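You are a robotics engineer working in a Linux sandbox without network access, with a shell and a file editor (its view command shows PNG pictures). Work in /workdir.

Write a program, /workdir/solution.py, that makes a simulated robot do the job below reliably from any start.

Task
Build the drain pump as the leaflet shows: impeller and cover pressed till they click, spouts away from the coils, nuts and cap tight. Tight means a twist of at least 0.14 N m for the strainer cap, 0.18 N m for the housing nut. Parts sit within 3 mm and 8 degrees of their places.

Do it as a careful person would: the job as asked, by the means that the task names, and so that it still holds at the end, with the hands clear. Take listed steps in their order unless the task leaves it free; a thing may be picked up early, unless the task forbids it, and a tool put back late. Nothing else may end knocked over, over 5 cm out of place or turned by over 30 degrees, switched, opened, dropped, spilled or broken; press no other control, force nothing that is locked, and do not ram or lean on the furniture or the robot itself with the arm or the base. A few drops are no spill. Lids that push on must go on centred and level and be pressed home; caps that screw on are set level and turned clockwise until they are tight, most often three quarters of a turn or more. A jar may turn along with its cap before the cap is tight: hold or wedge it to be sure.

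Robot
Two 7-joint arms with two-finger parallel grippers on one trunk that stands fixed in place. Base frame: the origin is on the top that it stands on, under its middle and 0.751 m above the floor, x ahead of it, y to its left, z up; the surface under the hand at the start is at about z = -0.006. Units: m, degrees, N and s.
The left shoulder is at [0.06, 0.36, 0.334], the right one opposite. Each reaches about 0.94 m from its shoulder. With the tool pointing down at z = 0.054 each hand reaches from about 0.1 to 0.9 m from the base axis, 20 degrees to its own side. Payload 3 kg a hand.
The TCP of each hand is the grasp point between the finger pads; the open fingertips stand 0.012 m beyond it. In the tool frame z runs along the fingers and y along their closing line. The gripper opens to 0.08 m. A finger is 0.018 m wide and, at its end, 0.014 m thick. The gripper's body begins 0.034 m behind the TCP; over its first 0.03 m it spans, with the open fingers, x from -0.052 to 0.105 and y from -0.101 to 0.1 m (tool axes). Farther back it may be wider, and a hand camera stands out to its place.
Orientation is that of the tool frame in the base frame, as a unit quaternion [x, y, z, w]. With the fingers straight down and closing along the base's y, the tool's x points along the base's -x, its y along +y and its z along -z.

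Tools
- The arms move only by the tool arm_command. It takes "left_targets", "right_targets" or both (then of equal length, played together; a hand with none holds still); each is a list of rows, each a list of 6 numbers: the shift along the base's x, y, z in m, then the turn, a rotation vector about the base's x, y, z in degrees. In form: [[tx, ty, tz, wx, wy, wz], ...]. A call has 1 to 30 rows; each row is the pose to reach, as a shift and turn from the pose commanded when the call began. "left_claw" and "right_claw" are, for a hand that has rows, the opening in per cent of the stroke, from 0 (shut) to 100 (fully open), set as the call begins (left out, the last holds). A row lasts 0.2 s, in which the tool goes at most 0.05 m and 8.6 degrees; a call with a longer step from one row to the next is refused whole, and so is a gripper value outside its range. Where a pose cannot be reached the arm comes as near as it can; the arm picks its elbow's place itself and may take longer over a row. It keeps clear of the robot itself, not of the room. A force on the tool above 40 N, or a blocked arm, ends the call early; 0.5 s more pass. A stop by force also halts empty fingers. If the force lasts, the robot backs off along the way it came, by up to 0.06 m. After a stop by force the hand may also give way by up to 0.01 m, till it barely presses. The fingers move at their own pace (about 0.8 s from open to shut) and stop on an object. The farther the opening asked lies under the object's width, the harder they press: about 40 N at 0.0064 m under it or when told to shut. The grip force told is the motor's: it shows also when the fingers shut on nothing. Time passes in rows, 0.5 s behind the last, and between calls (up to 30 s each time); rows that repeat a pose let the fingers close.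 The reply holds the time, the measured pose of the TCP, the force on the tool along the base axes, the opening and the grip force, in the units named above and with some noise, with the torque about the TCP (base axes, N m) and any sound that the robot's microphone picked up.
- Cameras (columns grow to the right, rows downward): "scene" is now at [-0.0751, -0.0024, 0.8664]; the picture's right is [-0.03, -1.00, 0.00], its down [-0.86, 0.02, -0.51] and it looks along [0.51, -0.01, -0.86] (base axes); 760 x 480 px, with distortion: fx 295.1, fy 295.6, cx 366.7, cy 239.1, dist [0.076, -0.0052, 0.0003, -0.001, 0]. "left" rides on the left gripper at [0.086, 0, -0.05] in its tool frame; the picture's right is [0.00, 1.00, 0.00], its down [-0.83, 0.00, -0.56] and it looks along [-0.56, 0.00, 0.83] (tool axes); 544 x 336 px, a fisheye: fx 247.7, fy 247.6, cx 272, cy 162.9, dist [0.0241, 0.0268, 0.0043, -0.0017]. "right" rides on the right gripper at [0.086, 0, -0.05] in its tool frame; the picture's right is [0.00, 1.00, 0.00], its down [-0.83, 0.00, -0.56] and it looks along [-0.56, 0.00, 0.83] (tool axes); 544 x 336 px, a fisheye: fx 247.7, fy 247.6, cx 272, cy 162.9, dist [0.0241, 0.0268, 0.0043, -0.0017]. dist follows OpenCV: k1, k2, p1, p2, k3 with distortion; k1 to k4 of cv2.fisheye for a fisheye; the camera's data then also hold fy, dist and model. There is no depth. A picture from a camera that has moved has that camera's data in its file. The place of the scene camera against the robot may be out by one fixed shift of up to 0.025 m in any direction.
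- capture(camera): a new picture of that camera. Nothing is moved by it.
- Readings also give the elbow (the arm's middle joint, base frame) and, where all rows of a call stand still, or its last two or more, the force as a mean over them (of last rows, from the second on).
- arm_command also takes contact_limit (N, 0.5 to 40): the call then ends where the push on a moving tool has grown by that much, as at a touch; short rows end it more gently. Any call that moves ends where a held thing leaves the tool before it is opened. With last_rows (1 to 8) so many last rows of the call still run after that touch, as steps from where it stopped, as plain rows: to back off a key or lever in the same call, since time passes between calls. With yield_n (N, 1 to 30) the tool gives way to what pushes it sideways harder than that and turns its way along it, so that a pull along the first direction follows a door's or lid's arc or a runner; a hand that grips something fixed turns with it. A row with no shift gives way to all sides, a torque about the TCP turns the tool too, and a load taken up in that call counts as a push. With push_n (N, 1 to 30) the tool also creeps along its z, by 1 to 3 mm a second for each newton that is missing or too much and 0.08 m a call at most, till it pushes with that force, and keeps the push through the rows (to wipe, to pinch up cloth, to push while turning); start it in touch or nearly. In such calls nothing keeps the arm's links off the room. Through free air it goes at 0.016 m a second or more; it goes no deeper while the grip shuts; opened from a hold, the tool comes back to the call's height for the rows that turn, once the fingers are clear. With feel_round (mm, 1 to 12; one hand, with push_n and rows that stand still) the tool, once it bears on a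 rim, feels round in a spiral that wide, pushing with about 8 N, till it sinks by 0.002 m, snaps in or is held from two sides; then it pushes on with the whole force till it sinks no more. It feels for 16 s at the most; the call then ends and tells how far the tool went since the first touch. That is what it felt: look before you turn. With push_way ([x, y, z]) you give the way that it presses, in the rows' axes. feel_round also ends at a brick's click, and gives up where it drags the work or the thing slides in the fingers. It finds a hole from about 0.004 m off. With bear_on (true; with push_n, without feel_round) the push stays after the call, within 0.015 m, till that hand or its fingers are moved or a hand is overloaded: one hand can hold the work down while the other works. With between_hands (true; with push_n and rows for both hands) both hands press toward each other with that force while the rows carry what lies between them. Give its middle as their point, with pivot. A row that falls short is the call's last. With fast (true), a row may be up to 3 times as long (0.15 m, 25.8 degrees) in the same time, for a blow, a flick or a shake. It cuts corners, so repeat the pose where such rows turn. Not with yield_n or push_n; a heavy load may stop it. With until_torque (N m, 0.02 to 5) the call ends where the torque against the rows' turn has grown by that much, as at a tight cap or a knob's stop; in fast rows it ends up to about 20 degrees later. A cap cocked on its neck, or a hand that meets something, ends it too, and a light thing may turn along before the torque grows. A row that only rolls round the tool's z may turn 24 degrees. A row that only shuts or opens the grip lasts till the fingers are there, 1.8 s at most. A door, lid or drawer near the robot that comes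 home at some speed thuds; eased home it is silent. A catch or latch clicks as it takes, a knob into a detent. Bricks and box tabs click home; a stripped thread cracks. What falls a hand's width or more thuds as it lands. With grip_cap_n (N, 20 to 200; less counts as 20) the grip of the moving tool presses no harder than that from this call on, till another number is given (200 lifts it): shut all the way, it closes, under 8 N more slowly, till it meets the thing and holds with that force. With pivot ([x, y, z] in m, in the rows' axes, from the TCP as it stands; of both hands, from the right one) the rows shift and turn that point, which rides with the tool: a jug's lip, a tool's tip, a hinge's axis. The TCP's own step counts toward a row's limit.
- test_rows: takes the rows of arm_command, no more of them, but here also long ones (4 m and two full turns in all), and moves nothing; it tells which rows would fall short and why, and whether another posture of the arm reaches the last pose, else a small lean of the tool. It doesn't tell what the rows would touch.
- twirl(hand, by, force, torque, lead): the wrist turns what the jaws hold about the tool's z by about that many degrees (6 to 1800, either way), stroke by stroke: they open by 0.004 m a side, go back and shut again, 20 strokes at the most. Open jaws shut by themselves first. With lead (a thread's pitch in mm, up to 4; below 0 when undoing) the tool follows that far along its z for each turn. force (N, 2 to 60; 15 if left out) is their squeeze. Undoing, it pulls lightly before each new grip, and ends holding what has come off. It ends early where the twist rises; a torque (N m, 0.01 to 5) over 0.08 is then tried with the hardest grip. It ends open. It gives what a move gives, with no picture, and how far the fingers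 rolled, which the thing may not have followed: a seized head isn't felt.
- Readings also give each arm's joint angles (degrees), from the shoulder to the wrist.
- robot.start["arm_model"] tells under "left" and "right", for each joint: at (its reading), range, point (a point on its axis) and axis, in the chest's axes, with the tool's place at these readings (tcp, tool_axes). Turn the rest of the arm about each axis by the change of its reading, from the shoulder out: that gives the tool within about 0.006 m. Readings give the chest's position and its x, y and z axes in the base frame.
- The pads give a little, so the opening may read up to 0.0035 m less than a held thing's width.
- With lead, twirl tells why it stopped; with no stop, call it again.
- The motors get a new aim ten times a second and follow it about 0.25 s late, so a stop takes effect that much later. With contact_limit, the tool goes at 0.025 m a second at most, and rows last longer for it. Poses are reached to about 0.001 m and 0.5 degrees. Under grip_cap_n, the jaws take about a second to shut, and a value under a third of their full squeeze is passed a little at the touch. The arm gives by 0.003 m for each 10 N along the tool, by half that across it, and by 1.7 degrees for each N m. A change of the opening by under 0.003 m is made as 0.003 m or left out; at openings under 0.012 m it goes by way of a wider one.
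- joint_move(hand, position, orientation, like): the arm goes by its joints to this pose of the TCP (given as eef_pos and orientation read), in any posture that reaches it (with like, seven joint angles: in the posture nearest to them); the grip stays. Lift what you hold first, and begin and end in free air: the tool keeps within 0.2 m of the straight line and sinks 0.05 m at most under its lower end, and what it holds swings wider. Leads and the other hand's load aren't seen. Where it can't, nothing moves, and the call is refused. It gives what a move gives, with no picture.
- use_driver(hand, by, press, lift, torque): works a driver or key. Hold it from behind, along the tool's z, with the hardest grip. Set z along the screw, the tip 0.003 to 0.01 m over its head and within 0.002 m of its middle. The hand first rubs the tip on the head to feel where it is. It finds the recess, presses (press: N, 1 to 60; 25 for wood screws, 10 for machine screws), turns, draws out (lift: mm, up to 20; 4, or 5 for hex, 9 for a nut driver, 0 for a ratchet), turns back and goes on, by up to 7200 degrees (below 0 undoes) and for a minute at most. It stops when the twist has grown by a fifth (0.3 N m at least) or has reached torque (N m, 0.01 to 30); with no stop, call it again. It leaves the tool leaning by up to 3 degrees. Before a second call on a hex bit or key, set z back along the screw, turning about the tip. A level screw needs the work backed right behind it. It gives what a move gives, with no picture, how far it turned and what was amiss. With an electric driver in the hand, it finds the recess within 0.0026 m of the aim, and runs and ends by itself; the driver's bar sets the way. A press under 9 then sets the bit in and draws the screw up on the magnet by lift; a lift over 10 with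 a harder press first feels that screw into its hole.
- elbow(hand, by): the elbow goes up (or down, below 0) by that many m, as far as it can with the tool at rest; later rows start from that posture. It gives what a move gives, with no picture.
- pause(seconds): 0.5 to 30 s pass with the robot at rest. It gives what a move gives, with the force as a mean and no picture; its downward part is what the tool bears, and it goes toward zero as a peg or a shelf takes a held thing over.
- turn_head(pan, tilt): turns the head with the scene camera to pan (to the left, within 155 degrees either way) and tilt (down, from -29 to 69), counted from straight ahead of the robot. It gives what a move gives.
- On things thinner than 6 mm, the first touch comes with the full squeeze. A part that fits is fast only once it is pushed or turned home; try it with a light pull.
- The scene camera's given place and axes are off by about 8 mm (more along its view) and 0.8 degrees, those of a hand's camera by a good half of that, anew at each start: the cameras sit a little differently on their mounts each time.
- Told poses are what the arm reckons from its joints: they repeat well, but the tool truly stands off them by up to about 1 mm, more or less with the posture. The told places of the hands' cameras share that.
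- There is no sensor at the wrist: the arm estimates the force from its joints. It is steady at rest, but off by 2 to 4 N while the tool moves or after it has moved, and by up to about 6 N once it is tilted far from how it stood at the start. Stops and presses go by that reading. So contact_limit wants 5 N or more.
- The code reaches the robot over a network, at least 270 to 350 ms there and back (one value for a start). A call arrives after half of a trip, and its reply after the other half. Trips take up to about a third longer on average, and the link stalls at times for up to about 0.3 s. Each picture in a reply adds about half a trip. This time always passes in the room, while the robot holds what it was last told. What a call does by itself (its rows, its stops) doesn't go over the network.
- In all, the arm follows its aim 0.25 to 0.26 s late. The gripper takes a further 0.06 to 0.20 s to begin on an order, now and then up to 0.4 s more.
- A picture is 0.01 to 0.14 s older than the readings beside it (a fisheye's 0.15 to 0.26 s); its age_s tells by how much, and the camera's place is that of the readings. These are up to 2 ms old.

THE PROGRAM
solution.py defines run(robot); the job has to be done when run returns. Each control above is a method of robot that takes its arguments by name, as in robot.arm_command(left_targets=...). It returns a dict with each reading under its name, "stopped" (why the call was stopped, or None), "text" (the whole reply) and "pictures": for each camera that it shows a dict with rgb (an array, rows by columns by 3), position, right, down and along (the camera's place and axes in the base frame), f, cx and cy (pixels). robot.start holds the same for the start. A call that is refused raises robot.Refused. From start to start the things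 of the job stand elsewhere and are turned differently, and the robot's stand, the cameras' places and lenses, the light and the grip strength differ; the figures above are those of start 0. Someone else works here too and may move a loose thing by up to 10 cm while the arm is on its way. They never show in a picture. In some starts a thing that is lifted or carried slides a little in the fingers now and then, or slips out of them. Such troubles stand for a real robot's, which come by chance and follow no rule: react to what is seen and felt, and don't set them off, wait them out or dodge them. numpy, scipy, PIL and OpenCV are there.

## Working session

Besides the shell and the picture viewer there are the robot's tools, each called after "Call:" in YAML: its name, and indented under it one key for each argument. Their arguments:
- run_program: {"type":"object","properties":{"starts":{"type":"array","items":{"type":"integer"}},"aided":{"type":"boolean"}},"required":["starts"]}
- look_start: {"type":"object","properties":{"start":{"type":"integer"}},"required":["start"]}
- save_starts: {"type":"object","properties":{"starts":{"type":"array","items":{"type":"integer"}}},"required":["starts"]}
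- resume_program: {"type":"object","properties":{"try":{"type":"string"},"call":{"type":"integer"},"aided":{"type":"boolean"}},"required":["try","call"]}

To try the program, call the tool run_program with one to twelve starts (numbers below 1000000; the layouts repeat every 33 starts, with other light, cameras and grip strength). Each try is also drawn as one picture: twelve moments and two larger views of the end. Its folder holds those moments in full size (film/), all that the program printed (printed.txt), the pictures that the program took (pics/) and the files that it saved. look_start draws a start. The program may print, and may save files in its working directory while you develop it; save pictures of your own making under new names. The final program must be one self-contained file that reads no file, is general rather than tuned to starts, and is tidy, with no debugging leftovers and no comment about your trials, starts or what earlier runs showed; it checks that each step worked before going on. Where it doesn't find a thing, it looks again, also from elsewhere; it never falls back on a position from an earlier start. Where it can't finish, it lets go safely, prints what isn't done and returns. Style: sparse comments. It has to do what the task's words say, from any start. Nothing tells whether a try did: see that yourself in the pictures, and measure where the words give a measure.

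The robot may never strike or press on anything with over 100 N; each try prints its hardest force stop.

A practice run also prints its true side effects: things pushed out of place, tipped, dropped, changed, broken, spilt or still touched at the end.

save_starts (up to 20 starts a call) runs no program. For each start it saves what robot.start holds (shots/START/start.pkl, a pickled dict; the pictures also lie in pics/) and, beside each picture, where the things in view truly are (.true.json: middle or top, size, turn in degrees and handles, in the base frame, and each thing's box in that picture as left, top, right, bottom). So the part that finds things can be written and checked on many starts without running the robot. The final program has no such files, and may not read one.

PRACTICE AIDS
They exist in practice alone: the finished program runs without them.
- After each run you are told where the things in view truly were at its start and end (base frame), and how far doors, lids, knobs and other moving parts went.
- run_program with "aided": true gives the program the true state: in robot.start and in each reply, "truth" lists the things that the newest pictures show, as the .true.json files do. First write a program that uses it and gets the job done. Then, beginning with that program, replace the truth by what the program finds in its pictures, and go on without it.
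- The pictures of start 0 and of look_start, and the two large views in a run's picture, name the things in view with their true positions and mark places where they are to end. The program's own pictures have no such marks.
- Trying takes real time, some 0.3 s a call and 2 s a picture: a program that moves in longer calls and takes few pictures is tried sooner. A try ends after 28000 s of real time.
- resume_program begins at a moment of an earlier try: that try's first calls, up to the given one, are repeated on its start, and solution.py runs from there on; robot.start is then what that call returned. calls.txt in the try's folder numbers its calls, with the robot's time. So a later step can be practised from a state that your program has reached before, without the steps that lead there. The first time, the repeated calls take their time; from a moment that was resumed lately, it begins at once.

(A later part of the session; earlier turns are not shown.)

```bash
cd /workdir && cat src/g_arm.py src/h_cell.py
```

```text
# ---------------------------------------------------------------- moving an arm

class Trouble(Exception):
    """A step did not go as planned and may be tried anew."""


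def capsule(link, start, end, radius):
    count = int(norm(np.subtract(end, start)) / 35) + 2
    return [(link, *p * MM, radius * MM) for p in np.linspace(start, end, count)]


BALLS = np.array(
    capsule(1, (0, 0, -65), (0, 0, 65), 62) + capsule(2, (0, 0, -240), (0, 0, -70), 62)
    + capsule(3, (0, 0, -55), (0, 0, 55), 58) + capsule(4, (0, 0, -320), (0, 0, -210), 58)
    + capsule(4, (0, 60, -180), (0, 85, 0), 42) + capsule(5, (0, 0, -60), (0, 0, 10), 52)
    + capsule(5, (30, 0, 0), (50, 0, 0), 50) + capsule(6, (0, 0, -42), (0, 0, 80), 45))
BALL_LINKS = BALLS[:, 0].astype(int)
HAND_SKIN = HAND.skin(16 * MM)
HAND_HULL = HAND_SKIN[np.unique((HAND_SKIN @ (np.mgrid[-2:3, -2:3, -2:3].reshape(3, -1))).argmax(0))]
FAR = 0.04
NO_WAY = np.inf, None
TRAVEL_ROOM = 18 * MM
SIDE_ON = 0.42
FULL_OPENING = 0.08
RAISED = np.array([0, -15, 0, 130, 0, 60, 0.0])
PARKED = np.array([-125, -22, 33, 142, 11, 69, 0.0])
SURVEY = [(0.27, 90, 25), (0.27, 50, 25), (0.28, 10, 25), (0.52, 20, 5), (0.52, -15, 5), (0.52, -45, 5),
          (0.28, -25, 25), (0.28, -62, 25)]
JOINT_SWEEP = np.array([0.5, 0.5, 0.5, 0.4, 0.25, 0.25, 0.14])


def joint_line(a, b):
    return np.linspace(a, b, int(np.abs(b - a) @ JOINT_SWEEP) + 3)


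@functools.lru_cache(maxsize=None)
def finger_skin(gap_mm):
    return fingers(gap_mm).skin(9 * MM)


def shape_gap(shape, pose, points, radii, hull):
    """For each set of balls, given with the corners of a box round it, its least distance to a shape, or FAR."""
    least, centre = np.full(len(points), FAR), apply(pose, shape.middle)
    near = np.flatnonzero(norm(np.clip(centre, *hull) - centre) < shape.reach + radii.max() + FAR)
    if not len(near):
        return least
    local = apply(inverse(pose), points[near])
    rows, columns = np.nonzero(norm(np.clip(local, shape.low, shape.high) - local) < radii + FAR)
    if len(rows):
        np.minimum.at(least, near[rows], shape.distance(local[rows, columns]) - radii[columns])
    return least


class Arm:
    """One arm: its readings, its room among the known things, and its moves."""

    def __init__(self, cell, side):
        self.cell, self.side = cell, side
        start = cell.robot.start
        self.chain = Chain(start, side)
        picture = start["pictures"][side]
        self.camera = Camera(picture, inverse(self.pose) @ camera_pose(picture))
        self.aim, self.load, self.random = self.pose, None, np.random.default_rng(0)

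    def reading(self, name):
        return np.array(self.cell.readings[f"{self.side}_{name}"], float)

    @property
    def pose(self):
        pose = shift(*self.reading("eef_pos"))
        pose[:3, :3] = Rotation.from_quat(self.reading("orientation")).as_matrix()
        return pose

    @property
    def posture(self):
        return self.reading("joint angles")

    @property
    def gap(self):
        return float(self.reading("finger_gap"))

    @property
    def other(self):
        return next(arm for arm in self.cell.arms if arm is not self)

    @property
    def parked(self):
        return np.abs(self.posture - PARKED).max() < 8

    def balls(self, frames):
        links, centres = frames[:, BALL_LINKS], BALLS[:, 1:4] * (1, self.chain.signs[0], 1)
        return np.einsum("nbij,bj->nbi", links[..., :3, :3], centres) + links[..., :3, 3]

    def hand_room(self, poses, gap, load=None, ignore=()):
        """Room round the hand, and a load in it, at each tool pose."""
        poses = np.reshape(poses, (-1, 4, 4))
        points = np.r_[HAND_SKIN, finger_skin(round(gap / MM))]
        if load:
            points = np.r_[points, apply(load.pose, load.part.shape.points)]
        radii = np.where(np.arange(len(points)) < len(HAND_SKIN), 3 * MM, 0)
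        return self.cell.room(points @ poses[:, :3, :3].transpose(0, 2, 1) + poses[:, None, :3, 3], radii, ignore)

    def link_room(self, postures, other=PARKED):
        """Room between the arm and the things, the other arm and itself, beyond what each needs."""
        frames = self.chain.frames(postures)
        balls, radii = self.balls(frames), BALLS[:, 4]
        hand = HAND_HULL @ frames[:, 7, :3, :3].transpose(0, 2, 1) + frames[:, 7, None, :3, 3]
        whole, whole_radii = np.concatenate([balls, hand], axis=1), np.r_[radii, np.zeros(hand.shape[1])]
        outer = np.r_[BALL_LINKS >= 4, np.ones(hand.shape[1], bool)]
        wrist, upper = np.r_[BALL_LINKS >= 5, np.ones(hand.shape[1], bool)], BALL_LINKS <= 2
        hull, other = (whole.min(1), whole.max(1)), self.other.chain.frames(other)
        others = np.r_[self.other.balls(other)[0], apply(other[0, 7], [[0, 0, -0.06]])]
        rooms = [self.cell.room(balls, radii + 0.012, self.cell.body),
                 shape_gap(MAST, np.eye(4), whole, whole_radii + 0.02, hull),
                 (cdist(whole.reshape(-1, 3), others).reshape(len(whole), -1, len(others))
                  - whole_radii[:, None] - np.r_[radii, 0.12]).min((1, 2)) - 0.03,
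                 (norm(whole[:, wrist, None] - balls[:, None, upper])
                  - whole_radii[wrist, None] - radii[upper]).min((1, 2)) - 0.015]
        for foot in (shift(*arm.chain.shoulder[:2]) for arm in self.cell.arms):
            rooms.append(shape_gap(ARM_FOOT_GUARD, foot, whole[:, outer], whole_radii[outer] + 0.015, hull))
        return np.min(rooms, axis=0) - self.cell.caution

    def strain(self, postures):
        """How awkward postures are: near a joint's end, twisted, or with the wrist or elbow stretched out."""
        q = np.atleast_2d(postures)
        return ((4 / self.chain.slack(q)).sum(1) + (q[:, 2] / 60) ** 2 + 0.6 * (q[:, 4] / 90) ** 2
                + 9 * (q[:, 3] > 158) * (np.abs(q[:, 4]) > 45)
                + (np.maximum(20 - q[:, 5], 0) / 12) ** 2 + (np.maximum(55 - q[:, 3], 0) / 15) ** 2)

    def reach(self, pose):
        """The least strained free posture for a tool pose, or None."""
        postures = self.chain.postures(pose)
        strains = self.strain(postures)
        order = [i for i in np.argsort(strains) if strains[i] < 8 + 4 * self.cell.setbacks]
        for batch in (order[:1], order[1:40:4]):
            if batch:
                free = np.flatnonzero(self.link_room(postures[batch]) > 0)
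                if len(free):
                    return postures[batch[free[0]]]
        return None

    def access(self, pose, away, gap, ignore=()):
        """The cost of a straight move to a tool pose from some way off, and the posture to begin it in."""
        if apply(pose, HAND_HULL)[:, 2].min() < self.cell.table + 3 * MM:
            return NO_WAY
        path = [shift(*step) @ pose for step in np.linspace(0, away, 4)]
        room, reserve = self.hand_room(path, gap, ignore=ignore).min(), 0 if self.load else 1.5 * MM
        posture = self.reach(pose) if room > reserve - 0.7 * MM else None
        track = [] if posture is None else self.chain.follow(posture, path)
        if len(track) < len(path) or self.link_room(track).min() < reserve:
            return NO_WAY
        cost = self.strain(track).max() + max(1.5 - room / (4 * MM), 0) + abs(posture[6]) / 400
        return cost + self.cell.setbacks * self.random.random(), track[-1]

    def span(self, posture, poses):
        """How many of a row of tool poses the arm can pass through freely."""
        track = self.chain.follow(posture, poses)
        free = (self.link_room(track) > 0) & (self.chain.slack(track)[:, 6] > 8) if len(track) else []
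        return int(np.argmin(np.r_[free, False]))

    def advance(self, a, b, need):
        """How far, as a share, the joints can move evenly from one posture toward another."""
        line, (hand_room, link_room, ceiling) = joint_line(a, b), need
        for first in range(1, len(line), 12):
            part = line[first:first + 12]
            tools = self.chain.frames(part)[:, 7]
            blocked = (self.hand_room(tools, self.gap, self.load) < hand_room) | (tools[:, 2, 3] > ceiling)
            blocked |= self.link_room(part, self.other.posture) < link_room
            if blocked.any():
                return max(first + blocked.argmax() - 3, 0) / (len(line) - 1)
        return 1

    def route(self, goal):
        """Postures between which the joints can move evenly without touching anything."""
        ends = np.array([self.posture, goal])
        tools = self.chain.frames(ends)[:, 7]
        room = self.hand_room(tools, self.gap, self.load).min()
        need = (min(TRAVEL_ROOM, 0.7 * room - MM, room - MM),
                min(self.link_room(ends, self.other.posture).min(), 0) - 3 * MM,
                max(*tools[:, 2, 3], 0.22) + 0.08 * (1 + self.cell.setbacks) if self.load else np.inf)
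        if self.advance(*ends, need) == 1:
            return [goal]
        for height in (0.11, 0.16, 0.21, 0.27):
            path = [ends[0], *(self.levelled(posture, height) for posture in ends), goal]
            if all(self.advance(path[k], path[k + 1], need) == 1 for k in (1, 0, 2)):
                return self.straightened(path, need)
        return self.straightened(self.detour(ends, need), need)

    def levelled(self, posture, least, most=np.inf):
        """A posture with its tool raised or lowered into a range of heights."""
        tool = self.chain.tool(posture)
        rise = np.clip(tool[2, 3], least, most) - tool[2, 3]
        track = self.chain.follow(posture, [shift(z=z) @ tool for z in np.linspace(0, rise, 5)])
        return track[-1] if len(track) else posture

    def detour(self, ends, need):
        """A free path between two postures, by RRT-Connect; a load is kept as low as may be."""
        trees = [ends[:1]], [ends[1:]]
        for k in range(200):
            share = np.clip(self.random.uniform(-0.3, 1.3), 0, 1)
            via = self.random.normal(RAISED, np.array([1, 1, 0.7, 1, 1, 1.5, 2]) * min(2 + k / 3, 20))
            via[[0, 6]] += (ends[0] + (ends[1] - ends[0]) * share)[[0, 6]]
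            via, halves = np.clip(via, self.chain.low + 4, self.chain.high - 4), []
            if self.load:
                via = self.levelled(via, 0, 0.15 + 0.003 * k)
            for tree in trees[::1 - 2 * (k % 2)]:
                branch = min(tree, key=lambda path: np.abs(path[-1] - via) @ JOINT_SWEEP)
                gone = self.advance(branch[-1], via, need)
                if not gone:
                    break
                via = branch[-1] + (via - branch[-1]) * gone
                tree.append(np.vstack([branch, via]))
                halves.append(gone)
            if halves[1:] == [1]:
                return np.vstack([trees[0][-1], trees[1][-1][-2::-1]])
        raise Trouble("no free way for the arm")

    def straightened(self, path, need):
        if len(path) == 1:
            return []
        skip = next(k for k in range(len(path) - 1, 0, -1) if k == 1 or self.advance(path[0], path[k], need) == 1)
        return [path[skip]] + self.straightened(path[skip:], need)

    def travel(self, goal):
        if goal is not PARKED and not self.other.parked:
            self.other.travel(PARKED)
        for posture in self.route(goal):
            legs = int(np.abs(posture - self.posture)[:4].max() / 75) + 1
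            for leg in np.linspace(self.posture, posture, legs + 1)[1:]:
                self.swing_to(leg)

    def swing_to(self, posture):
        """Moves by the joints, or, close to the robot's own body, along the same tool path in rows."""
        line, pose = joint_line(self.posture, posture), self.chain.tool(posture)
        if np.abs(posture - line[0]).max() < 0.3:
            return
        try:
            if self.link_room(line, self.other.posture).min() < 20 * MM:
                raise Trouble("too close for a joint move")
            reply = self.cell.call("joint_move", hand=self.side, position=pose[:3, 3].tolist(), like=posture.tolist(),
                                   orientation=Rotation.from_matrix(pose[:3, :3]).as_quat().tolist())
            self.aim = self.pose if reply["stopped"] else pose
        except Trouble:
            reply = self.trace(self.chain.frames(np.linspace(line[0], posture, 4 * len(line)))[:, 7])
        if reply["stopped"] or norm(difference(self.pose, pose)[:3]) > 5 * MM:
            raise Trouble(f"the arm did not arrive: {reply['stopped']}")

    def trace(self, path):
        poses = [path[0]]
        for pose in path[1:-1]:
            step = difference(poses[-1], pose)
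            if norm(step[:3]) > 0.03 or norm(step[3:]) > 5.5:
                poses.append(pose)
        poses.append(path[-1])
        for first in range(0, len(poses), 20):
            steps = [difference(self.aim, pose).tolist() for pose in poses[first:first + 20]]
            if "fall short" in self.cell.call("test_rows", **{f"{self.side}_targets": steps})["text"]:
                self.balk()
            reply = self.rows(steps)
            if reply["stopped"]:
                break
        return reply

    def rows(self, steps, gap=None, **options):
        if gap is not None:
            options[f"{self.side}_claw"] = float(np.clip(100 * gap / FULL_OPENING, 0, 100))
        options[f"{self.side}_targets"] = np.round(steps, 6).tolist()
        reply = self.cell.call("arm_command", **options)
        self.aim = stepped(self.aim, np.array(steps[-1]))
        short = "out of reach" in reply["text"] and norm(difference(self.aim, self.pose) / POSE_UNITS) > 2
        if short or reply["stopped"] or "push_n" in options:
            self.aim = self.pose
        if short:
            self.balk()
        return reply

    def balk(self):
        self.cell.caution = min(self.cell.caution + 4 * MM, 16 * MM)
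        raise Trouble("the arm cannot go that way")

    def glide(self, goal, stride=0.02, rest=0, **options):
        """Moves the tool straight to a pose, a stride to a row."""
        step = difference(self.aim, goal)
        count = int(np.clip(np.ceil(max(norm(step[:3]) / stride, norm(step[3:]) / 7)), 1, 30 - rest))
        return self.rows([step * min(1, (k + 1) / count) for k in range(count + rest)], **options)

    def grip(self, gap, **options):
        return self.rows(np.zeros((1, 6)), gap, **options)

    def holds(self):
        return self.gap > self.load.width - 5 * MM

    def back_off(self):
        """Rises till the hand and its load are clear of the things round them."""
        for _ in range(5):
            if self.hand_room(self.pose, self.gap, self.load)[0] < TRAVEL_ROOM:
                self.glide(shift(z=0.015) @ self.pose, 0.005, contact_limit=10)

    def facing(self, target, distance, yaw, lean):
        """The tool pose from which the camera has a point well clear of the fingers."""
        pose = hand_pose(yaw, lean)
        return placed(pose, target - apply(pose @ self.camera.mount, distance * unit((0, -0.15, 1))))

    def go(self, pose):
        posture = self.reach(pose)
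        if posture is None:
            raise Trouble("the place is out of reach")
        self.travel(posture)

    def survey(self, offset):
        """Pictures of this arm's side of the table."""
        views = []
        for radius, bearing, lean in SURVEY:
            yaw = (bearing + offset) * np.sign(self.chain.shoulder[1])
            target = self.chain.shoulder * (1, 1, 0) + radius * turn(Z, yaw)[:3, 0]
            with contextlib.suppress(Trouble):
                self.go(self.facing(target, 0.38 / np.cos(np.radians(25 - lean)), yaw, lean))
                views.append(self.look())
        return views

    def stations(self, target, distance, side):
        """Free postures from which the camera sees a point."""
        bearing = heading(target - self.chain.shoulder)
        poses = np.array([self.facing(target, distance, bearing + yaw, lean)
                          for yaw in range(0, 360, 24) for lean in (-12, 5, 25, 45, 60)])
        rooms, eyes = self.hand_room(poses, self.gap, self.load), (poses @ self.camera.mount)[:, :3, 3]
        postures = [self.reach(pose) for pose, room, eye in zip(poses, rooms, eyes) if room > 0.02
                    and (side is None or unit(eye - target) @ side > SIDE_ON) and self.cell.in_view(target, eye)]
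        return np.array([q for q in postures if q is not None and self.strain(q)[0] < 4]).reshape(-1, 7)

    def look_round(self, target, distance, count, turning=0.0, side=None):
        """Pictures of a point from directions well apart; with turning, also with the hand turned well apart."""
        postures, views = self.stations(target, distance, side), []
        if not len(postures):
            return views
        tools = self.chain.frames(postures)[:, 7]
        marks = np.c_[unit((tools @ self.camera.mount)[:, :3, 3] - target),
                      turning * tools[:, :3, 2], turning / 2 * tools[:, :3, 0]]
        apart = np.full(len(postures), 0.65 + turning)
        for _ in range(min(count, len(postures))):
            effort = 0.08 * self.strain(postures) + np.abs(postures - self.posture) @ JOINT_SWEEP / 300
            best = np.argmax(apart - effort)
            with contextlib.suppress(Trouble):
                self.travel(postures[best])
                views.append(self.look())
            apart = np.minimum(apart, norm(marks - marks[best]))
            apart[best] = -np.inf
        return views

    def look(self):
        picture = self.cell.call("capture", camera=self.side)["pictures"][self.side]
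        return View(self.camera, picture, self.gap, self.load)


# ---------------------------------------------------------------- the work cell

@dataclasses.dataclass(eq=False)
class Thing:
    shape: Shape
    pose: np.ndarray = None


@dataclasses.dataclass(eq=False)
class Part:
    """A part of the pump, with its measures in mm."""

    name: str
    shape: Shape
    tone: tuple
    radius: float
    grips: list           # yaw of the hand, width between the pads, offset from the axis
    tips: tuple           # how far up the part the fingertips end, coming from above and from below
    entry: float          # height of its foot on the motor: where it first meets the pump,
    release: float        # where the fingers let go of it,
    home: float           # and where it ends
    places: tuple = ((0, 0),)
    snug: float = 1.9     # how high its rim may seem to stand for it to be left alone,
    slack: float = 2.4    # and for it to count as home
    period: int = 0       # the turn after which it looks the same; 0 if it is round
    keyed: bool = False
    by_eye: bool = False  # whether the camera tells its pose in the fingers better than the grasp does
    topples: bool = True
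    rights: float = 20    # the tilt from which it falls back on its foot
    push_gap: float = 0   # opening of the fingers that press on its top
    clicks: bool = False
    twist: float = 0
    pitch: float = 0
    pose: np.ndarray = None
    place: tuple = (0, 0)
    dead_ends: list = dataclasses.field(default_factory=list)

    def attitudes(self):
        """Groups of the ways in which the part may rest, the commonest first."""
        spins = range(0, self.period or 1, 10)
        yield [turn(Z, spin) for spin in spins]
        if self.topples:
            yield from ([turn(Z, a) @ turn(Y, 90) @ turn(Z, spin) for a in range(0, 360, 12)] for spin in spins[::9])
            yield [turn(Z, spin) @ turn(Y, 180) for spin in spins]

    def grasps(self, pose):
        """Ways to take the part at a pose: cost, tool pose on the part, and width."""
        lying, found = abs(pose[2, 2]) < 0.6, []
        for (yaw, width, offset), lean in itertools.product(self.grips, range(-174, 181, 6)):
            hand = hand_pose(yaw, lean)
            _, sideways, down = pose[2, :3] @ hand[:3, :3]
            if down > -0.55 or abs(sideways) > 0.45:
                continue
            depth = PAD_TIP * abs(hand[2, 2]) + PAD_HALF * abs(hand[2, 0])
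            hand = shift(z=(self.tips[0] + depth if abs(lean) <= 90 else self.tips[1] - depth) * MM) @ hand
            if offset:  # a ring that is held by its wall centres itself on the fingertips
                hand = shift(*-PAD_TIP * MM * hand[:2, 2]) @ hand @ shift(y=offset * MM)
            across = turn(Z, yaw)[:3, 0]
            cost = (min(abs(lean), 180 - abs(lean)) / (10 if offset else 28)) ** 2 + 3 * sideways ** 2
            for lift in (0, 3.5, 7) if lying else (0, 2):
                away = (across * np.sign(pose[2, :3] @ across) if lying else Z) * lift * MM
                found.append((cost + lift / (7 if lying else 1), shift(*away) @ hand, width * MM))
        return sorted(found, key=lambda grasp: grasp[0])

    def pinches(self, pose):
        """Like grasps, but wherever the pads meet the part at opposite points: good enough to move it aside."""
        skin, found = apply(pose, self.shape.skin(1.5 * MM)), []
        zero = heading(pose[:3, 2] if abs(pose[2, 2]) < 0.6 else pose[:3, 0])
        for share, yaw, lean, lift in itertools.product((1, 0.5), range(0, 360, 15), range(-45, 46, 15), (0, 3, 6)):
            hand = placed(hand_pose(zero + yaw, lean), apply(pose, share * self.shape.middle * Z))
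            hand[2, 3] = max(hand[2, 3], skin[:, 2].min() + (PAD_TIP + 3) * MM) + lift * MM
            local = apply(inverse(hand), skin)
            local = local[(np.abs(local[:, 0]) < PAD_HALF * MM) & (local[:, 2] < PAD_TIP * MM)]
            if len(local):
                a, b = (local[np.abs(local[:, 1] - end(local[:, 1])) < 0.3 * MM].mean(0) for end in (min, max))
                width, askew = b[1] - a[1], angle(b - a, Y)
                if askew < 17 and 0.01 < width < 0.07 and min(a[2], b[2]) < (PAD_TIP - 3) * MM:
                    grasp = inverse(pose) @ hand @ shift(y=(a[1] + b[1]) / 2)
                    found.append(((lean / 28) ** 2 + askew / 10 + lift / 6 + width / 0.015, grasp, width))
        return sorted(found, key=lambda grasp: grasp[0])

    @property
    def seat(self):
        return shift(*np.r_[self.place, self.home] * MM)

    def seats(self, place, height):
        yaws = range(0, 360, self.period if self.keyed else 15)
        return [shift(*np.r_[place, height] * MM) @ turn(Z, yaw) for yaw in yaws]


def all_round(width, offsets=(0,)):
    return [(yaw, width, offset) for yaw in range(0, 360, 15) for offset in offsets]


def pump_parts():
    """The parts in the leaflet's order."""
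    nuts = [Part(f"{which} housing nut", NUT, (-0.95, 0.15, 0), 12.5, all_round(25), (13, 17), 80, 72, 66,
                 places=((-STUD, 0), (STUD, 0)), rights=14, twist=0.18, pitch=1) for which in ("first", "second")]
    return [
        Part("rotor", ROTOR, (-1, 0, 0.02), 14, all_round(12), (40, 63), 63, 25, 20, rights=4),
        Part("bearing", BEARING, (-0.5, 0.68, -0.12), 16, all_round(32), (4.5, 7.5), 86, 61.5, 60,
             snug=-np.inf, topples=False, push_gap=18),
        Part("impeller", IMPELLER, (0.15, 0.02, 0), 20, all_round(35)[::4], (4, 9), 86, 76.5, 74,
             period=60, clicks=True),
        Part("seal", SEAL, (-0.6, 0.7, 0.24), 26, all_round(6, (-23, 23)), (3.5, 5.5), 93, 90.5, 60,
             snug=1, slack=3.7, topples=False),
        Part("housing", HOUSING, (-0.6, 0, 0), 40, [g for g in all_round(48) if abs(g[0] % 180 - 90) < 20], (62, 30),
             80, 60.5, 60, period=360, keyed=True, by_eye=True, push_gap=34),
        *nuts,
        Part("strainer", STRAINER, (-0.95, -0.58, 0.06), 18, all_round(12), (37, 50), 138, 104, 101,
             snug=4, slack=4.5),
        Part("strainer cap", CAP, (-0.85, 0.02, 0.02), 28, all_round(56.5), (12, 17), 148, 132, 125.5,
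             twist=0.14, pitch=3),
        Part("terminal cover", COVER, (0.08, 0.75, -0.24), 13, [(0, 18, 0), (90, 26, 0), (180, 18, 0), (270, 26, 0)],
             (5, 13), 54, 46, 44, places=((0, TERMINAL),), period=180, keyed=True, clicks=True)]


class Cell:
    """The robot and what it knows of the things round it."""

    def __init__(self, robot):
        self.robot, self.readings, self.clicked = robot, dict(robot.start), False
        self.arms = [Arm(self, side) for side in ("left", "right")]
        self.table, self.headroom = -0.008, 0.1
        self.caution, self.setbacks = 0.0, 0
        self.pump, self.leaflet, self.boards = Thing(MOTOR), Thing(UNSEEN, np.eye(4)), []
        self.loose, self.fitted = pump_parts(), []
        self.body = [Thing(MAST, np.eye(4))] + [Thing(shape, shift(*arm.chain.shoulder[:2]))
                                                for arm in self.arms for shape in (ARM_FOOT, FOOT_PLATE)]

    def call(self, control, **arguments):
        try:
            reply = getattr(self.robot, control)(**arguments)
        except self.robot.Refused as refusal:
            raise Trouble(f"{control} was refused: {refusal}") from None
        self.readings.update(reply)
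        self.clicked |= any("heard" in line and ("snap" in line or "click" in line)
                            for line in reply["text"].splitlines())
        return reply

    def things(self, ignore=()):
        return [(thing.shape, thing.pose) for thing in (*self.body, self.leaflet, self.pump, *self.boards, *self.loose)
                if thing.pose is not None and thing not in ignore]

    def room(self, points, radii, ignore=()):
        """For each set of balls, its least distance to the table and the things on it."""
        hull = points.min(1), points.max(1)
        gaps = [shape_gap(shape, pose, points, radii, hull) for shape, pose in self.things(ignore)]
        return np.min(gaps + [(points[..., 2] - radii).min(1) - self.table - self.headroom], axis=0)

    def in_view(self, target, eye):
        """Whether nothing but what is at a point itself stands between it and the eye."""
        line = np.linspace(target, eye, 24)
        for shape, pose in self.things():
            points = apply(inverse(pose), line)
            boxed = ((points > shape.low) & (points < shape.high)).all(1)
            boxed &= norm(line - target) > 0.05 * boxed[0]
            if boxed.any() and shape.distance(points[boxed]).min() < 0:
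                return False
        return True
```

```bash
cd /workdir && cat src/j_plan.py src/e_vision.py
```

```text
# ---------------------------------------------------------------- planning

APPROACH, HOVER = 0.045, 0.032
OPEN_BY, RELEASE_BY = 14 * MM, 9 * MM
EASY, AWKWARD = 7.5, 14
CHANGE_ARMS = 1.2


@dataclasses.dataclass
class Goal:
    """A pose at which a part is let go, and the height from which it is lowered."""

    pose: np.ndarray
    rise: float = APPROACH
    leeway: float = 0

    def eased(self, shape, grasp):
        """The goal, tipped within its leeway so that a hand with this grasp leans less."""
        down = (self.pose @ grasp)[:3, 2]
        tip = turn(unit(np.cross(down, -Z)), np.clip(angle(down, -Z) - 26, 0, self.leeway))
        pose = placed(tip @ self.pose, self.pose[:3, 3])
        sunk = (shape.points @ self.pose[2, :3]).min() - (shape.points @ pose[2, :3]).min()
        return Goal(shift(z=sunk) @ pose, self.rise)


@dataclasses.dataclass
class Pick:
    cost: float
    arm: Arm = None
    grasp: np.ndarray = None
    width: float = 0.0
    opening: float = 0.0
    posture: np.ndarray = None


@dataclasses.dataclass
class Load:
    part: Part
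    pose: np.ndarray
    width: float
    seen: np.ndarray
    origin: np.ndarray


def cheapest(options):
    return min(options, key=lambda option: option[0], default=(np.inf, None, None))


class Planner:
    """Chooses arms and grasps for one part, with all other things where they are now."""

    def __init__(self, scout, part):
        self.scout, self.cell, self.part, self.known = scout, scout.cell, part, {}

    def access(self, arm, pose, away, gap, ignore):
        key = arm.side, gap, len(ignore), (np.r_[pose.ravel(), away].round(4) + 0).tobytes()
            self.known[key] = arm.access(pose, away, gap, ignore)

    def seats(self):
        part, taken = self.part, [other.place for other in self.cell.fitted if other.shape is self.part.shape]
        return [Goal(self.cell.pump.pose @ seat, (part.entry - part.release) * MM + HOVER)
                for place in part.places if place not in taken for seat in part.seats(place, part.release)]

    def standing(self, spot):
        return [Goal(shift(*spot) @ turn(Z, yaw), leeway=self.part.rights)
                for yaw in range(0, 360, 30 if self.part.keyed else 15)]

    def resting(self, spot, attitudes):
        poses = [turn(Z, yaw) @ attitude for yaw in range(0, 360, 45) for attitude in attitudes]
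        return [Goal(shift(*(spot - footing(self.part.shape, pose))) @ pose) for pose in poses]

    def lying(self, spot):
        return self.resting(spot, [turn(Y, 90) @ turn(Z, spin) for spin in ((90, 270) if self.part.keyed else (0,))])

    def delivery(self, arm, grasp, width, goals, start):
        """The cost, first posture and goal of the best way to lower the part with a grasp, from a posture."""
        options = []
        for goal in goals:
            goal = goal.eased(self.part.shape, grasp) if goal.leeway else goal
            tool = goal.pose @ grasp
            if tool[2, 2] < -0.25:
                cost, posture = self.access(arm, tool, goal.rise * Z, width + RELEASE_BY, [self.part])
                if posture is not None:
                    options.append((cost + np.abs(posture - start)[1:] @ JOINT_SWEEP[1:] / 200, posture, goal))
        return cheapest(options)

    def transfer(self, pose, goals, limit=np.inf, any_way=False, rough=False):
        """The best pick of the part at a pose by which one arm can take it to one of the goals."""
        grasps, play = (self.part.pinches(pose), RELEASE_BY) if rough else (self.part.grasps(pose), OPEN_BY)
        pick, ignore = Pick(limit), [] if pose is self.part.pose else [self.part]
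        arms = [arm for arm in self.scout.by_readiness()
                if any(norm((goal.pose[:3, 3] - arm.chain.shoulder)[:2]) < 0.9 for goal in goals)]
        for (cost, grasp, width), arm in itertools.product(grasps, arms):
            if cost + 1.7 > pick.cost or pick.arm and any_way:
                break
            tool = pose @ grasp
            for way in (Z, unit(Z - tool[:3, 2])):
                reaching, posture = self.access(arm, tool, APPROACH * way, width + play, ignore)
                if posture is not None or tool[2, 2] < -0.9:
                    break
            cost += reaching + 0.4 * arm.parked
            if cost + 0.7 < pick.cost:
                cost += self.delivery(arm, grasp, width, goals, posture)[0]
                if cost < pick.cost:
                    pick = Pick(cost, arm, grasp, width, width + play, posture)
        return pick

    def clearings(self, count):
        """Even, free spots on the table, those with most room and in easy reach of both arms first."""
        cell, mosaic, shape = self.cell, self.scout.mosaic, self.part.shape
        points = mosaic.points[::6, ::6][(mosaic.seen & (mosaic.mean(mosaic.top, 0.09) > 0.99))[::6, ::6]]
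        points = points[norm(points - cell.pump.pose[:3, 3]) < 0.45]
        radius = max(norm(shape.points[:, :2]).max(), shape.high[2] / 2)
        upright = np.concatenate(outlines(cell.things([self.part]), flat=False))
        room = cdist(points[:, :2], upright[upright[:, 2] < 0.2, :2]).min(1) - radius
        stretch = np.max([np.abs(norm((points - arm.chain.shoulder)[:, :2]) - 0.48) for arm in cell.arms], axis=0)
        merit = np.minimum(room, 0.07) - 0.4 * np.maximum(stretch, 0.1)
        disc, spots = Shape(Drum(radius / MM, 0, 1)), []
        for k in np.argsort(-merit):
            if len(spots) < count and room[k] > 0.015 and all(norm(spot - points[k]) > 0.06 for spot in spots):
                level = self.scout.level_under(disc, shift(*points[k]), 5 * MM)
                spots += [] if level is None else [np.r_[points[k, :2], level]]
        return spots

    def staged(self, goals, onward, ease, limit=np.inf, rough=False):
        """The best pick toward those goals from which the part can be taken onward with some ease, and those goals."""
        if not self.transfer(self.part.pose, goals, limit, True, rough).arm:
            return None
        if self.part.keyed or tilt(goals[0].pose) > 45:
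            goals = [goal for goal in goals if self.transfer(goal.pose, onward, ease, any_way=True).arm]
        elif not self.transfer(goals[0].pose, onward, ease, any_way=True).arm:
            return None
        pick = self.transfer(self.part.pose, goals, limit, rough=rough)
        return (pick, goals) if pick.arm else None

    def moves(self):
        """Picks with their goals, in the order of choice; one that takes the part right to the pump has no goals."""
        pose, seats = self.part.pose, self.seats()
        direct = self.transfer(pose, seats, AWKWARD + 6)
        if direct.cost < EASY:
            yield direct, None
        spots, toppled = self.clearings(8), round(tilt(pose) / 90)
        for spot in spots:
            yield self.staged(self.standing(spot), seats, min(direct.cost - 2, EASY), direct.cost)
        if direct.arm:
            yield direct, None
        for ease, spot in itertools.product((EASY, AWKWARD), spots if toppled else ()):
            yield self.staged(self.lying(spot), self.standing(spot), ease)
        for ease, spot in itertools.product((EASY, AWKWARD), spots):
            onward = (seats, self.standing(spot), self.lying(spot))[toppled]
            yield self.staged(self.resting(spot, [pose]), onward, ease, rough=True)

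    def next_move(self):
        for move in filter(None, self.moves()):
            return move
        self.part.dead_ends.append(apply(self.part.pose, self.part.shape.middle))
        raise Trouble("no arm can take it")

    def push(self, point, gap, along=None):
        """The arm, first posture and tool pose that bring the fingertips down on a point.

        With along, the fingers stand on both sides of the point on about that line.
        """
        found = np.inf, None, None, None
        yaws = range(0, 360, 15) if along is None else (90, 270, 70, 110, 250, 290)
        zero = heading(self.cell.pump.pose[:3, 0] if along is None else along)
        for lean, arm in itertools.product((0, 12, -12, 20, -20, 28, -28, 40), self.cell.arms):
            cost = (lean / 20) ** 2 + CHANGE_ARMS * arm.parked
            for yaw in yaws if cost + 1 < found[0] else ():
                pose = shift(*point) @ hand_pose(zero + yaw, lean)
                pose = pose @ shift(np.sign(lean) * PAD_HALF * MM, 0, -PAD_TIP * MM)
                effort, posture = arm.access(shift(z=2 * MM) @ pose, APPROACH * Z, gap, [self.part])
                askew = 0 if along is None else abs(yaw % 180 - 90) / 40
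                found = cheapest([found, (cost + effort + askew, arm, posture, pose)])
        if found[1] is None:
            raise Trouble("no arm can get at it")
        return found[1:]

    def stroke(self, point, gap):
        """The arm, first posture and angle of the best clockwise stroke about an upright axis through a point."""
        found = np.inf, None, None, None
        for lean in (0, 7, -10, 18):
            poses = [shift(*point) @ hand_pose(yaw, lean) for yaw in range(480, 0, -5)]
            free = self.cell.arms[0].hand_room(poses, gap, ignore=[self.part]) > 4 * MM
            counts = {k: min(np.r_[free[k:], False].argmin(), 25) for k in np.flatnonzero(free[:72])}
            for k, arm in itertools.product(sorted(counts, key=counts.get, reverse=True), self.scout.by_readiness()):
                cost = abs(lean) / 5 + CHANGE_ARMS * arm.parked
                if counts[k] > 3 and cost + 1.5 + 50 / (counts[k] - 1) < found[0]:
                    effort, posture = arm.access(poses[k], 0.03 * Z, gap, [self.part])
                    steps = 0 if posture is None else arm.span(posture, poses[k:k + counts[k]]) - 1
                    if steps > 2:
                        found = cheapest([found, (cost + effort + 50 / steps, arm, posture, 5 * steps)])
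        if found[1] is None:
            raise Trouble("no arm can turn it")
        return found[1:]


# ---------------------------------------------------------------- pictures

def camera_pose(picture):
    pose = shift(*picture["position"])
    pose[:3, :3] = Rotation.from_matrix(np.c_[picture["right"], picture["down"], picture["along"]]).as_matrix()
    return pose


def sample(image, pixels):
    flat = np.asarray(pixels, np.float32).reshape(-1, pixels.shape[-2], 2)
    values = cv2.remap(image, flat, None, cv2.INTER_LINEAR, borderMode=cv2.BORDER_REPLICATE)
    return values.reshape(pixels.shape[:-1] + image.shape[2:])


class Camera:
    """A hand's fisheye: its lens, its place on the hand as told, and its place as measured."""

    def __init__(self, picture, told):
        self.focal = np.array([picture["f"], picture["fy"]])
        self.centre = np.array([picture["cx"], picture["cy"]])
        self.dist = np.r_[picture["dist"][::-1], 1.0]
        self.size = np.array(picture["rgb"].shape[1::-1])
        self.told = self.mount = told

    def pixels(self, points):
        r = np.hypot(points[..., 0], points[..., 1]) + 1e-12
        theta = np.arctan2(r, points[..., 2])
        return (theta * np.polyval(self.dist, theta ** 2) / r)[..., None] * points[..., :2] * self.focal + self.centre

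    def rays(self, pixels):
        flat = (np.asarray(pixels, float) - self.centre) / self.focal
        theta = r = norm(flat) + 1e-12
        for _ in range(8):
            theta = r / np.polyval(self.dist, theta ** 2)
        return np.concatenate([flat * (np.sin(theta) / r)[..., None], np.cos(theta)[..., None]], axis=-1)

    def covers(self, pixels):
        inside = (pixels > 4).all(-1) & (pixels < self.size - (5, 45)).all(-1)
        return inside & (norm(pixels - self.centre) < FIELD * self.focal[0])


class View:
    """One picture of a hand camera."""

    def __init__(self, camera, picture, gap, load=None):
        self.camera = camera
        self.in_hand = [(fingers(round(gap / MM)), np.eye(4))] + ([(load.part.shape, load.pose)] if load else [])
        self.told = camera_pose(picture)
        self.image = cv2.GaussianBlur(picture["rgb"].astype(np.float32), (0, 0), 0.6)

    @property
    def tool(self):
        return self.told @ inverse(self.camera.told)

    @property
    def pose(self):
        return self.tool @ self.camera.mount

    def grain(self):
        channels = self.image @ CONTRAST
        return oriented(channels, edge_level(cv2.blur(channels[..., 0], (7, 7))))

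    def pixels(self, points):
        return self.camera.pixels(apply(inverse(self.pose), points))

    def screens(self, others, sought=None):
        """All that may hide something in this view, as pairs of shape and pose."""
        return [(shape, self.tool @ pose) for shape, pose in self.in_hand if shape is not sought] + list(others)

    def openness(self, others):
        """For each pixel, 0 on the hand, on what stands up from the table and at the border, and 1 well clear."""
        mask = np.zeros(self.image.shape[:2], np.uint8)
        cv2.circle(mask, self.camera.centre.astype(int), int(FIELD * self.camera.focal[0]), 1, -1)
        mask[FINGER_ROW:] = mask[0] = mask[:, [0, -1]] = 0
        fade = np.minimum(cv2.distanceTransform(mask, cv2.DIST_L2, 3) / 30, 1)
        for corners in outlines(self.screens(others), flat=False):
            points = apply(inverse(self.pose), corners)
            points = points[unit(points)[:, 2] > -0.3]
            if len(points):
                cv2.fillConvexPoly(mask, cv2.convexHull(self.camera.pixels(points).astype(np.int32)), 0)
        return fade * np.minimum(cv2.distanceTransform(mask, cv2.DIST_L2, 3) / 6, 1)


def is_flat(corners):
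    size = np.ptp(corners, axis=0)
    return size[2] < 0.011 and norm(size) > 0.3


def outlines(things, flat):
    solids = [apply(pose, corners) for shape, pose in things for corners in shape.corners]
    return [corners for corners in solids if is_flat(corners) == flat]


class Sight:
    """The edges that a shape should show in a view, and where the picture has them."""

    def __init__(self, view, shape, pose, others=(), most=2000):
        self.view = view
        eye = view.pose[:3, 3]
        rows, trust = shape.edges(apply(inverse(pose), eye), most)
        points = apply(pose, rows[:, 0])
        shown = view.camera.covers(view.pixels(points))
        line = np.linspace(apply(pose, shape.middle), eye, 12)
        for other, place in view.screens(others, shape):
            if norm(line - apply(place, other.middle)).min() < shape.reach + other.reach + 0.01:
                shown &= ~other.hides(apply(inverse(place), points), apply(inverse(place), eye))
        self.rows, self.trust = rows[shown], trust[shown]

    def project(self, pose):
        rows = carried(inverse(self.view.pose) @ pose, self.rows)
        rows[:, 1:] = rows[:, :1] + 0.1 * MM * rows[:, 1:]
        at, ahead, out = self.view.camera.pixels(rows).transpose(1, 0, 2)
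        across = unit(ahead - at)[:, ::-1] * (1, -1)
        return at, across * np.where(dot(across, out - at) < 0, -1, 1)[:, None]

    def measure(self, pose, spread, search=0):
        """Finds the nearest clear edge across each model edge, within about twice the spread in pixels.

        With search, the whole outline is first moved by up to that many pixels to where it fits best.
        """
        at, self.across = self.project(pose)
        if not len(at):
            self.found, self.offset, self.weight = at, np.zeros(0), np.zeros(0)
            return
        if search:
            moves = np.mgrid[-search:search + 1, -search:search + 1].reshape(2, -1).T
            grain = sample(self.view.grain, moves[:, None] + at)
            fits = grain.reshape(len(moves), -1) @ (doubled(self.across) * self.trust[:, None]).ravel()
            at = at + moves[np.argmax(fits * (1 - 0.15 * dot(moves, moves) / search ** 2))]
        steps = np.arange(-int(4 * spread) - 3, int(4 * spread) + 4) * 0.5
        line = at[:, None] + steps[:, None] * self.across[:, None]
        along = (self.across[:, ::-1] * (1, -1))[:, None]
        profile = sum(sample(self.view.image, line + k * along) for k in (-1, 0, 1)) / 3
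        slope = norm((profile[:, 2:] - profile[:, :-2]) @ CONTRAST)
        slope /= edge_level(profile.mean((1, 2)))[:, None]
        before, middle, after = slope[:, :-2], slope[:, 1:-1], slope[:, 2:]
        peaks = (middle >= before) & (middle > after)
        merit = peaks * middle / (1 + 0.15 * middle) * np.exp(-0.5 * (steps[2:-2] / spread) ** 2)
        top = np.arange(len(at)), merit.argmax(1)
        bend = np.maximum(2 * middle - before - after, 1e-6)[top]
        self.offset = steps[2:-2][top[1]] + np.clip(0.25 * (after - before)[top] / bend, -0.25, 0.25)
        self.weight = peaks[top] * middle[top] ** 2 / (1 + middle[top] ** 2)
        self.found = at + self.offset[:, None] * self.across

    def misfit(self, pose):
        return dot(self.view.pixels(apply(pose, self.rows[:, 0])) - self.found, self.across)

    def support(self):
        return self.weight * np.exp(-0.5 * (self.offset / 0.8) ** 2)


CONTRAST = np.array([[0.33, 1.0, 0.4], [0.34, -1.0, 0.4], [0.33, 0.0, -0.8]], np.float32)
FIELD, FINGER_ROW = 1.08, 228
POSE_UNITS = np.array([MM, MM, MM, 1, 1, 1])


def edge_level(brightness):
    """The slope, in grey levels per pixel, from which on an edge counts."""
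    return 1.2 + 0.02 * brightness


def oriented(channels, level):
    """For each pixel, how clear an edge it lies on, with twice the angle of the edge's normal."""
    gx, gy = (cv2.Sobel(channels, cv2.CV_32F, k, 1 - k, scale=1 / 8) for k in (1, 0))
    xx, yy, xy = dot(gx, gx), dot(gy, gy), dot(gx, gy)
    return np.stack([xx - yy, 2 * xy], axis=-1) / (xx + yy + 2 * level ** 2)[..., None]


def doubled(normals):
    x, y = normals[..., 0], normals[..., 1]
    return np.stack([x * x - y * y, 2 * x * y], axis=-1).astype(np.float32)


def adjust(scenery, doubt, search=0):
    """Fits parameters to the edges in the pictures.

    scenery maps the parameters to a list of (view, shape, pose, occluders); doubt is how far each may be off.
    Returns the parameters and the sights.
    """
    doubt = np.asarray(doubt, float)
    x = np.zeros(len(doubt))
    for k, spread in enumerate((3, 2, 2, 1.5, 1, 1, 1)):
        items = scenery(x)
        if k % 3 == 0 or k == 1 and search:
            sights = [Sight(*item) for item in items]
        for sight, item in zip(sights, items):
            sight.measure(item[2], spread, 0 if k else search)

        def misfit(values):
            return np.concatenate([sight.misfit(item[2]) for sight, item in zip(sights, scenery(values))])

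        errors = misfit(x)
        slopes = np.stack([(misfit(x + 0.01 * e) - errors) / 0.01 for e in np.eye(len(x))], axis=1)
        clarity, step = np.concatenate([s.weight * s.trust for s in sights]), 0 * x
        for width in np.geomspace(0.6 * spread + (0 if k else search), 0.6 * spread, 4):
            weights = clarity / (1 + ((errors + slopes @ step) / width) ** 2) ** 2
            normal = slopes.T @ (weights[:, None] * slopes) + np.diag(doubt ** -2)
            step = -np.linalg.solve(normal, slopes.T @ (weights * errors) + x / doubt ** 2)
        x = x + step
    for sight, item in zip(sights, scenery(x)):
        sight.measure(item[2], 1.0)
    return x, sights


def support(sights):
    """The share of the expected edges that the pictures show."""
    weights = np.concatenate([s.trust for s in sights])
    return float(np.concatenate([s.support() for s in sights]) @ weights / (weights.sum() + 5))
```

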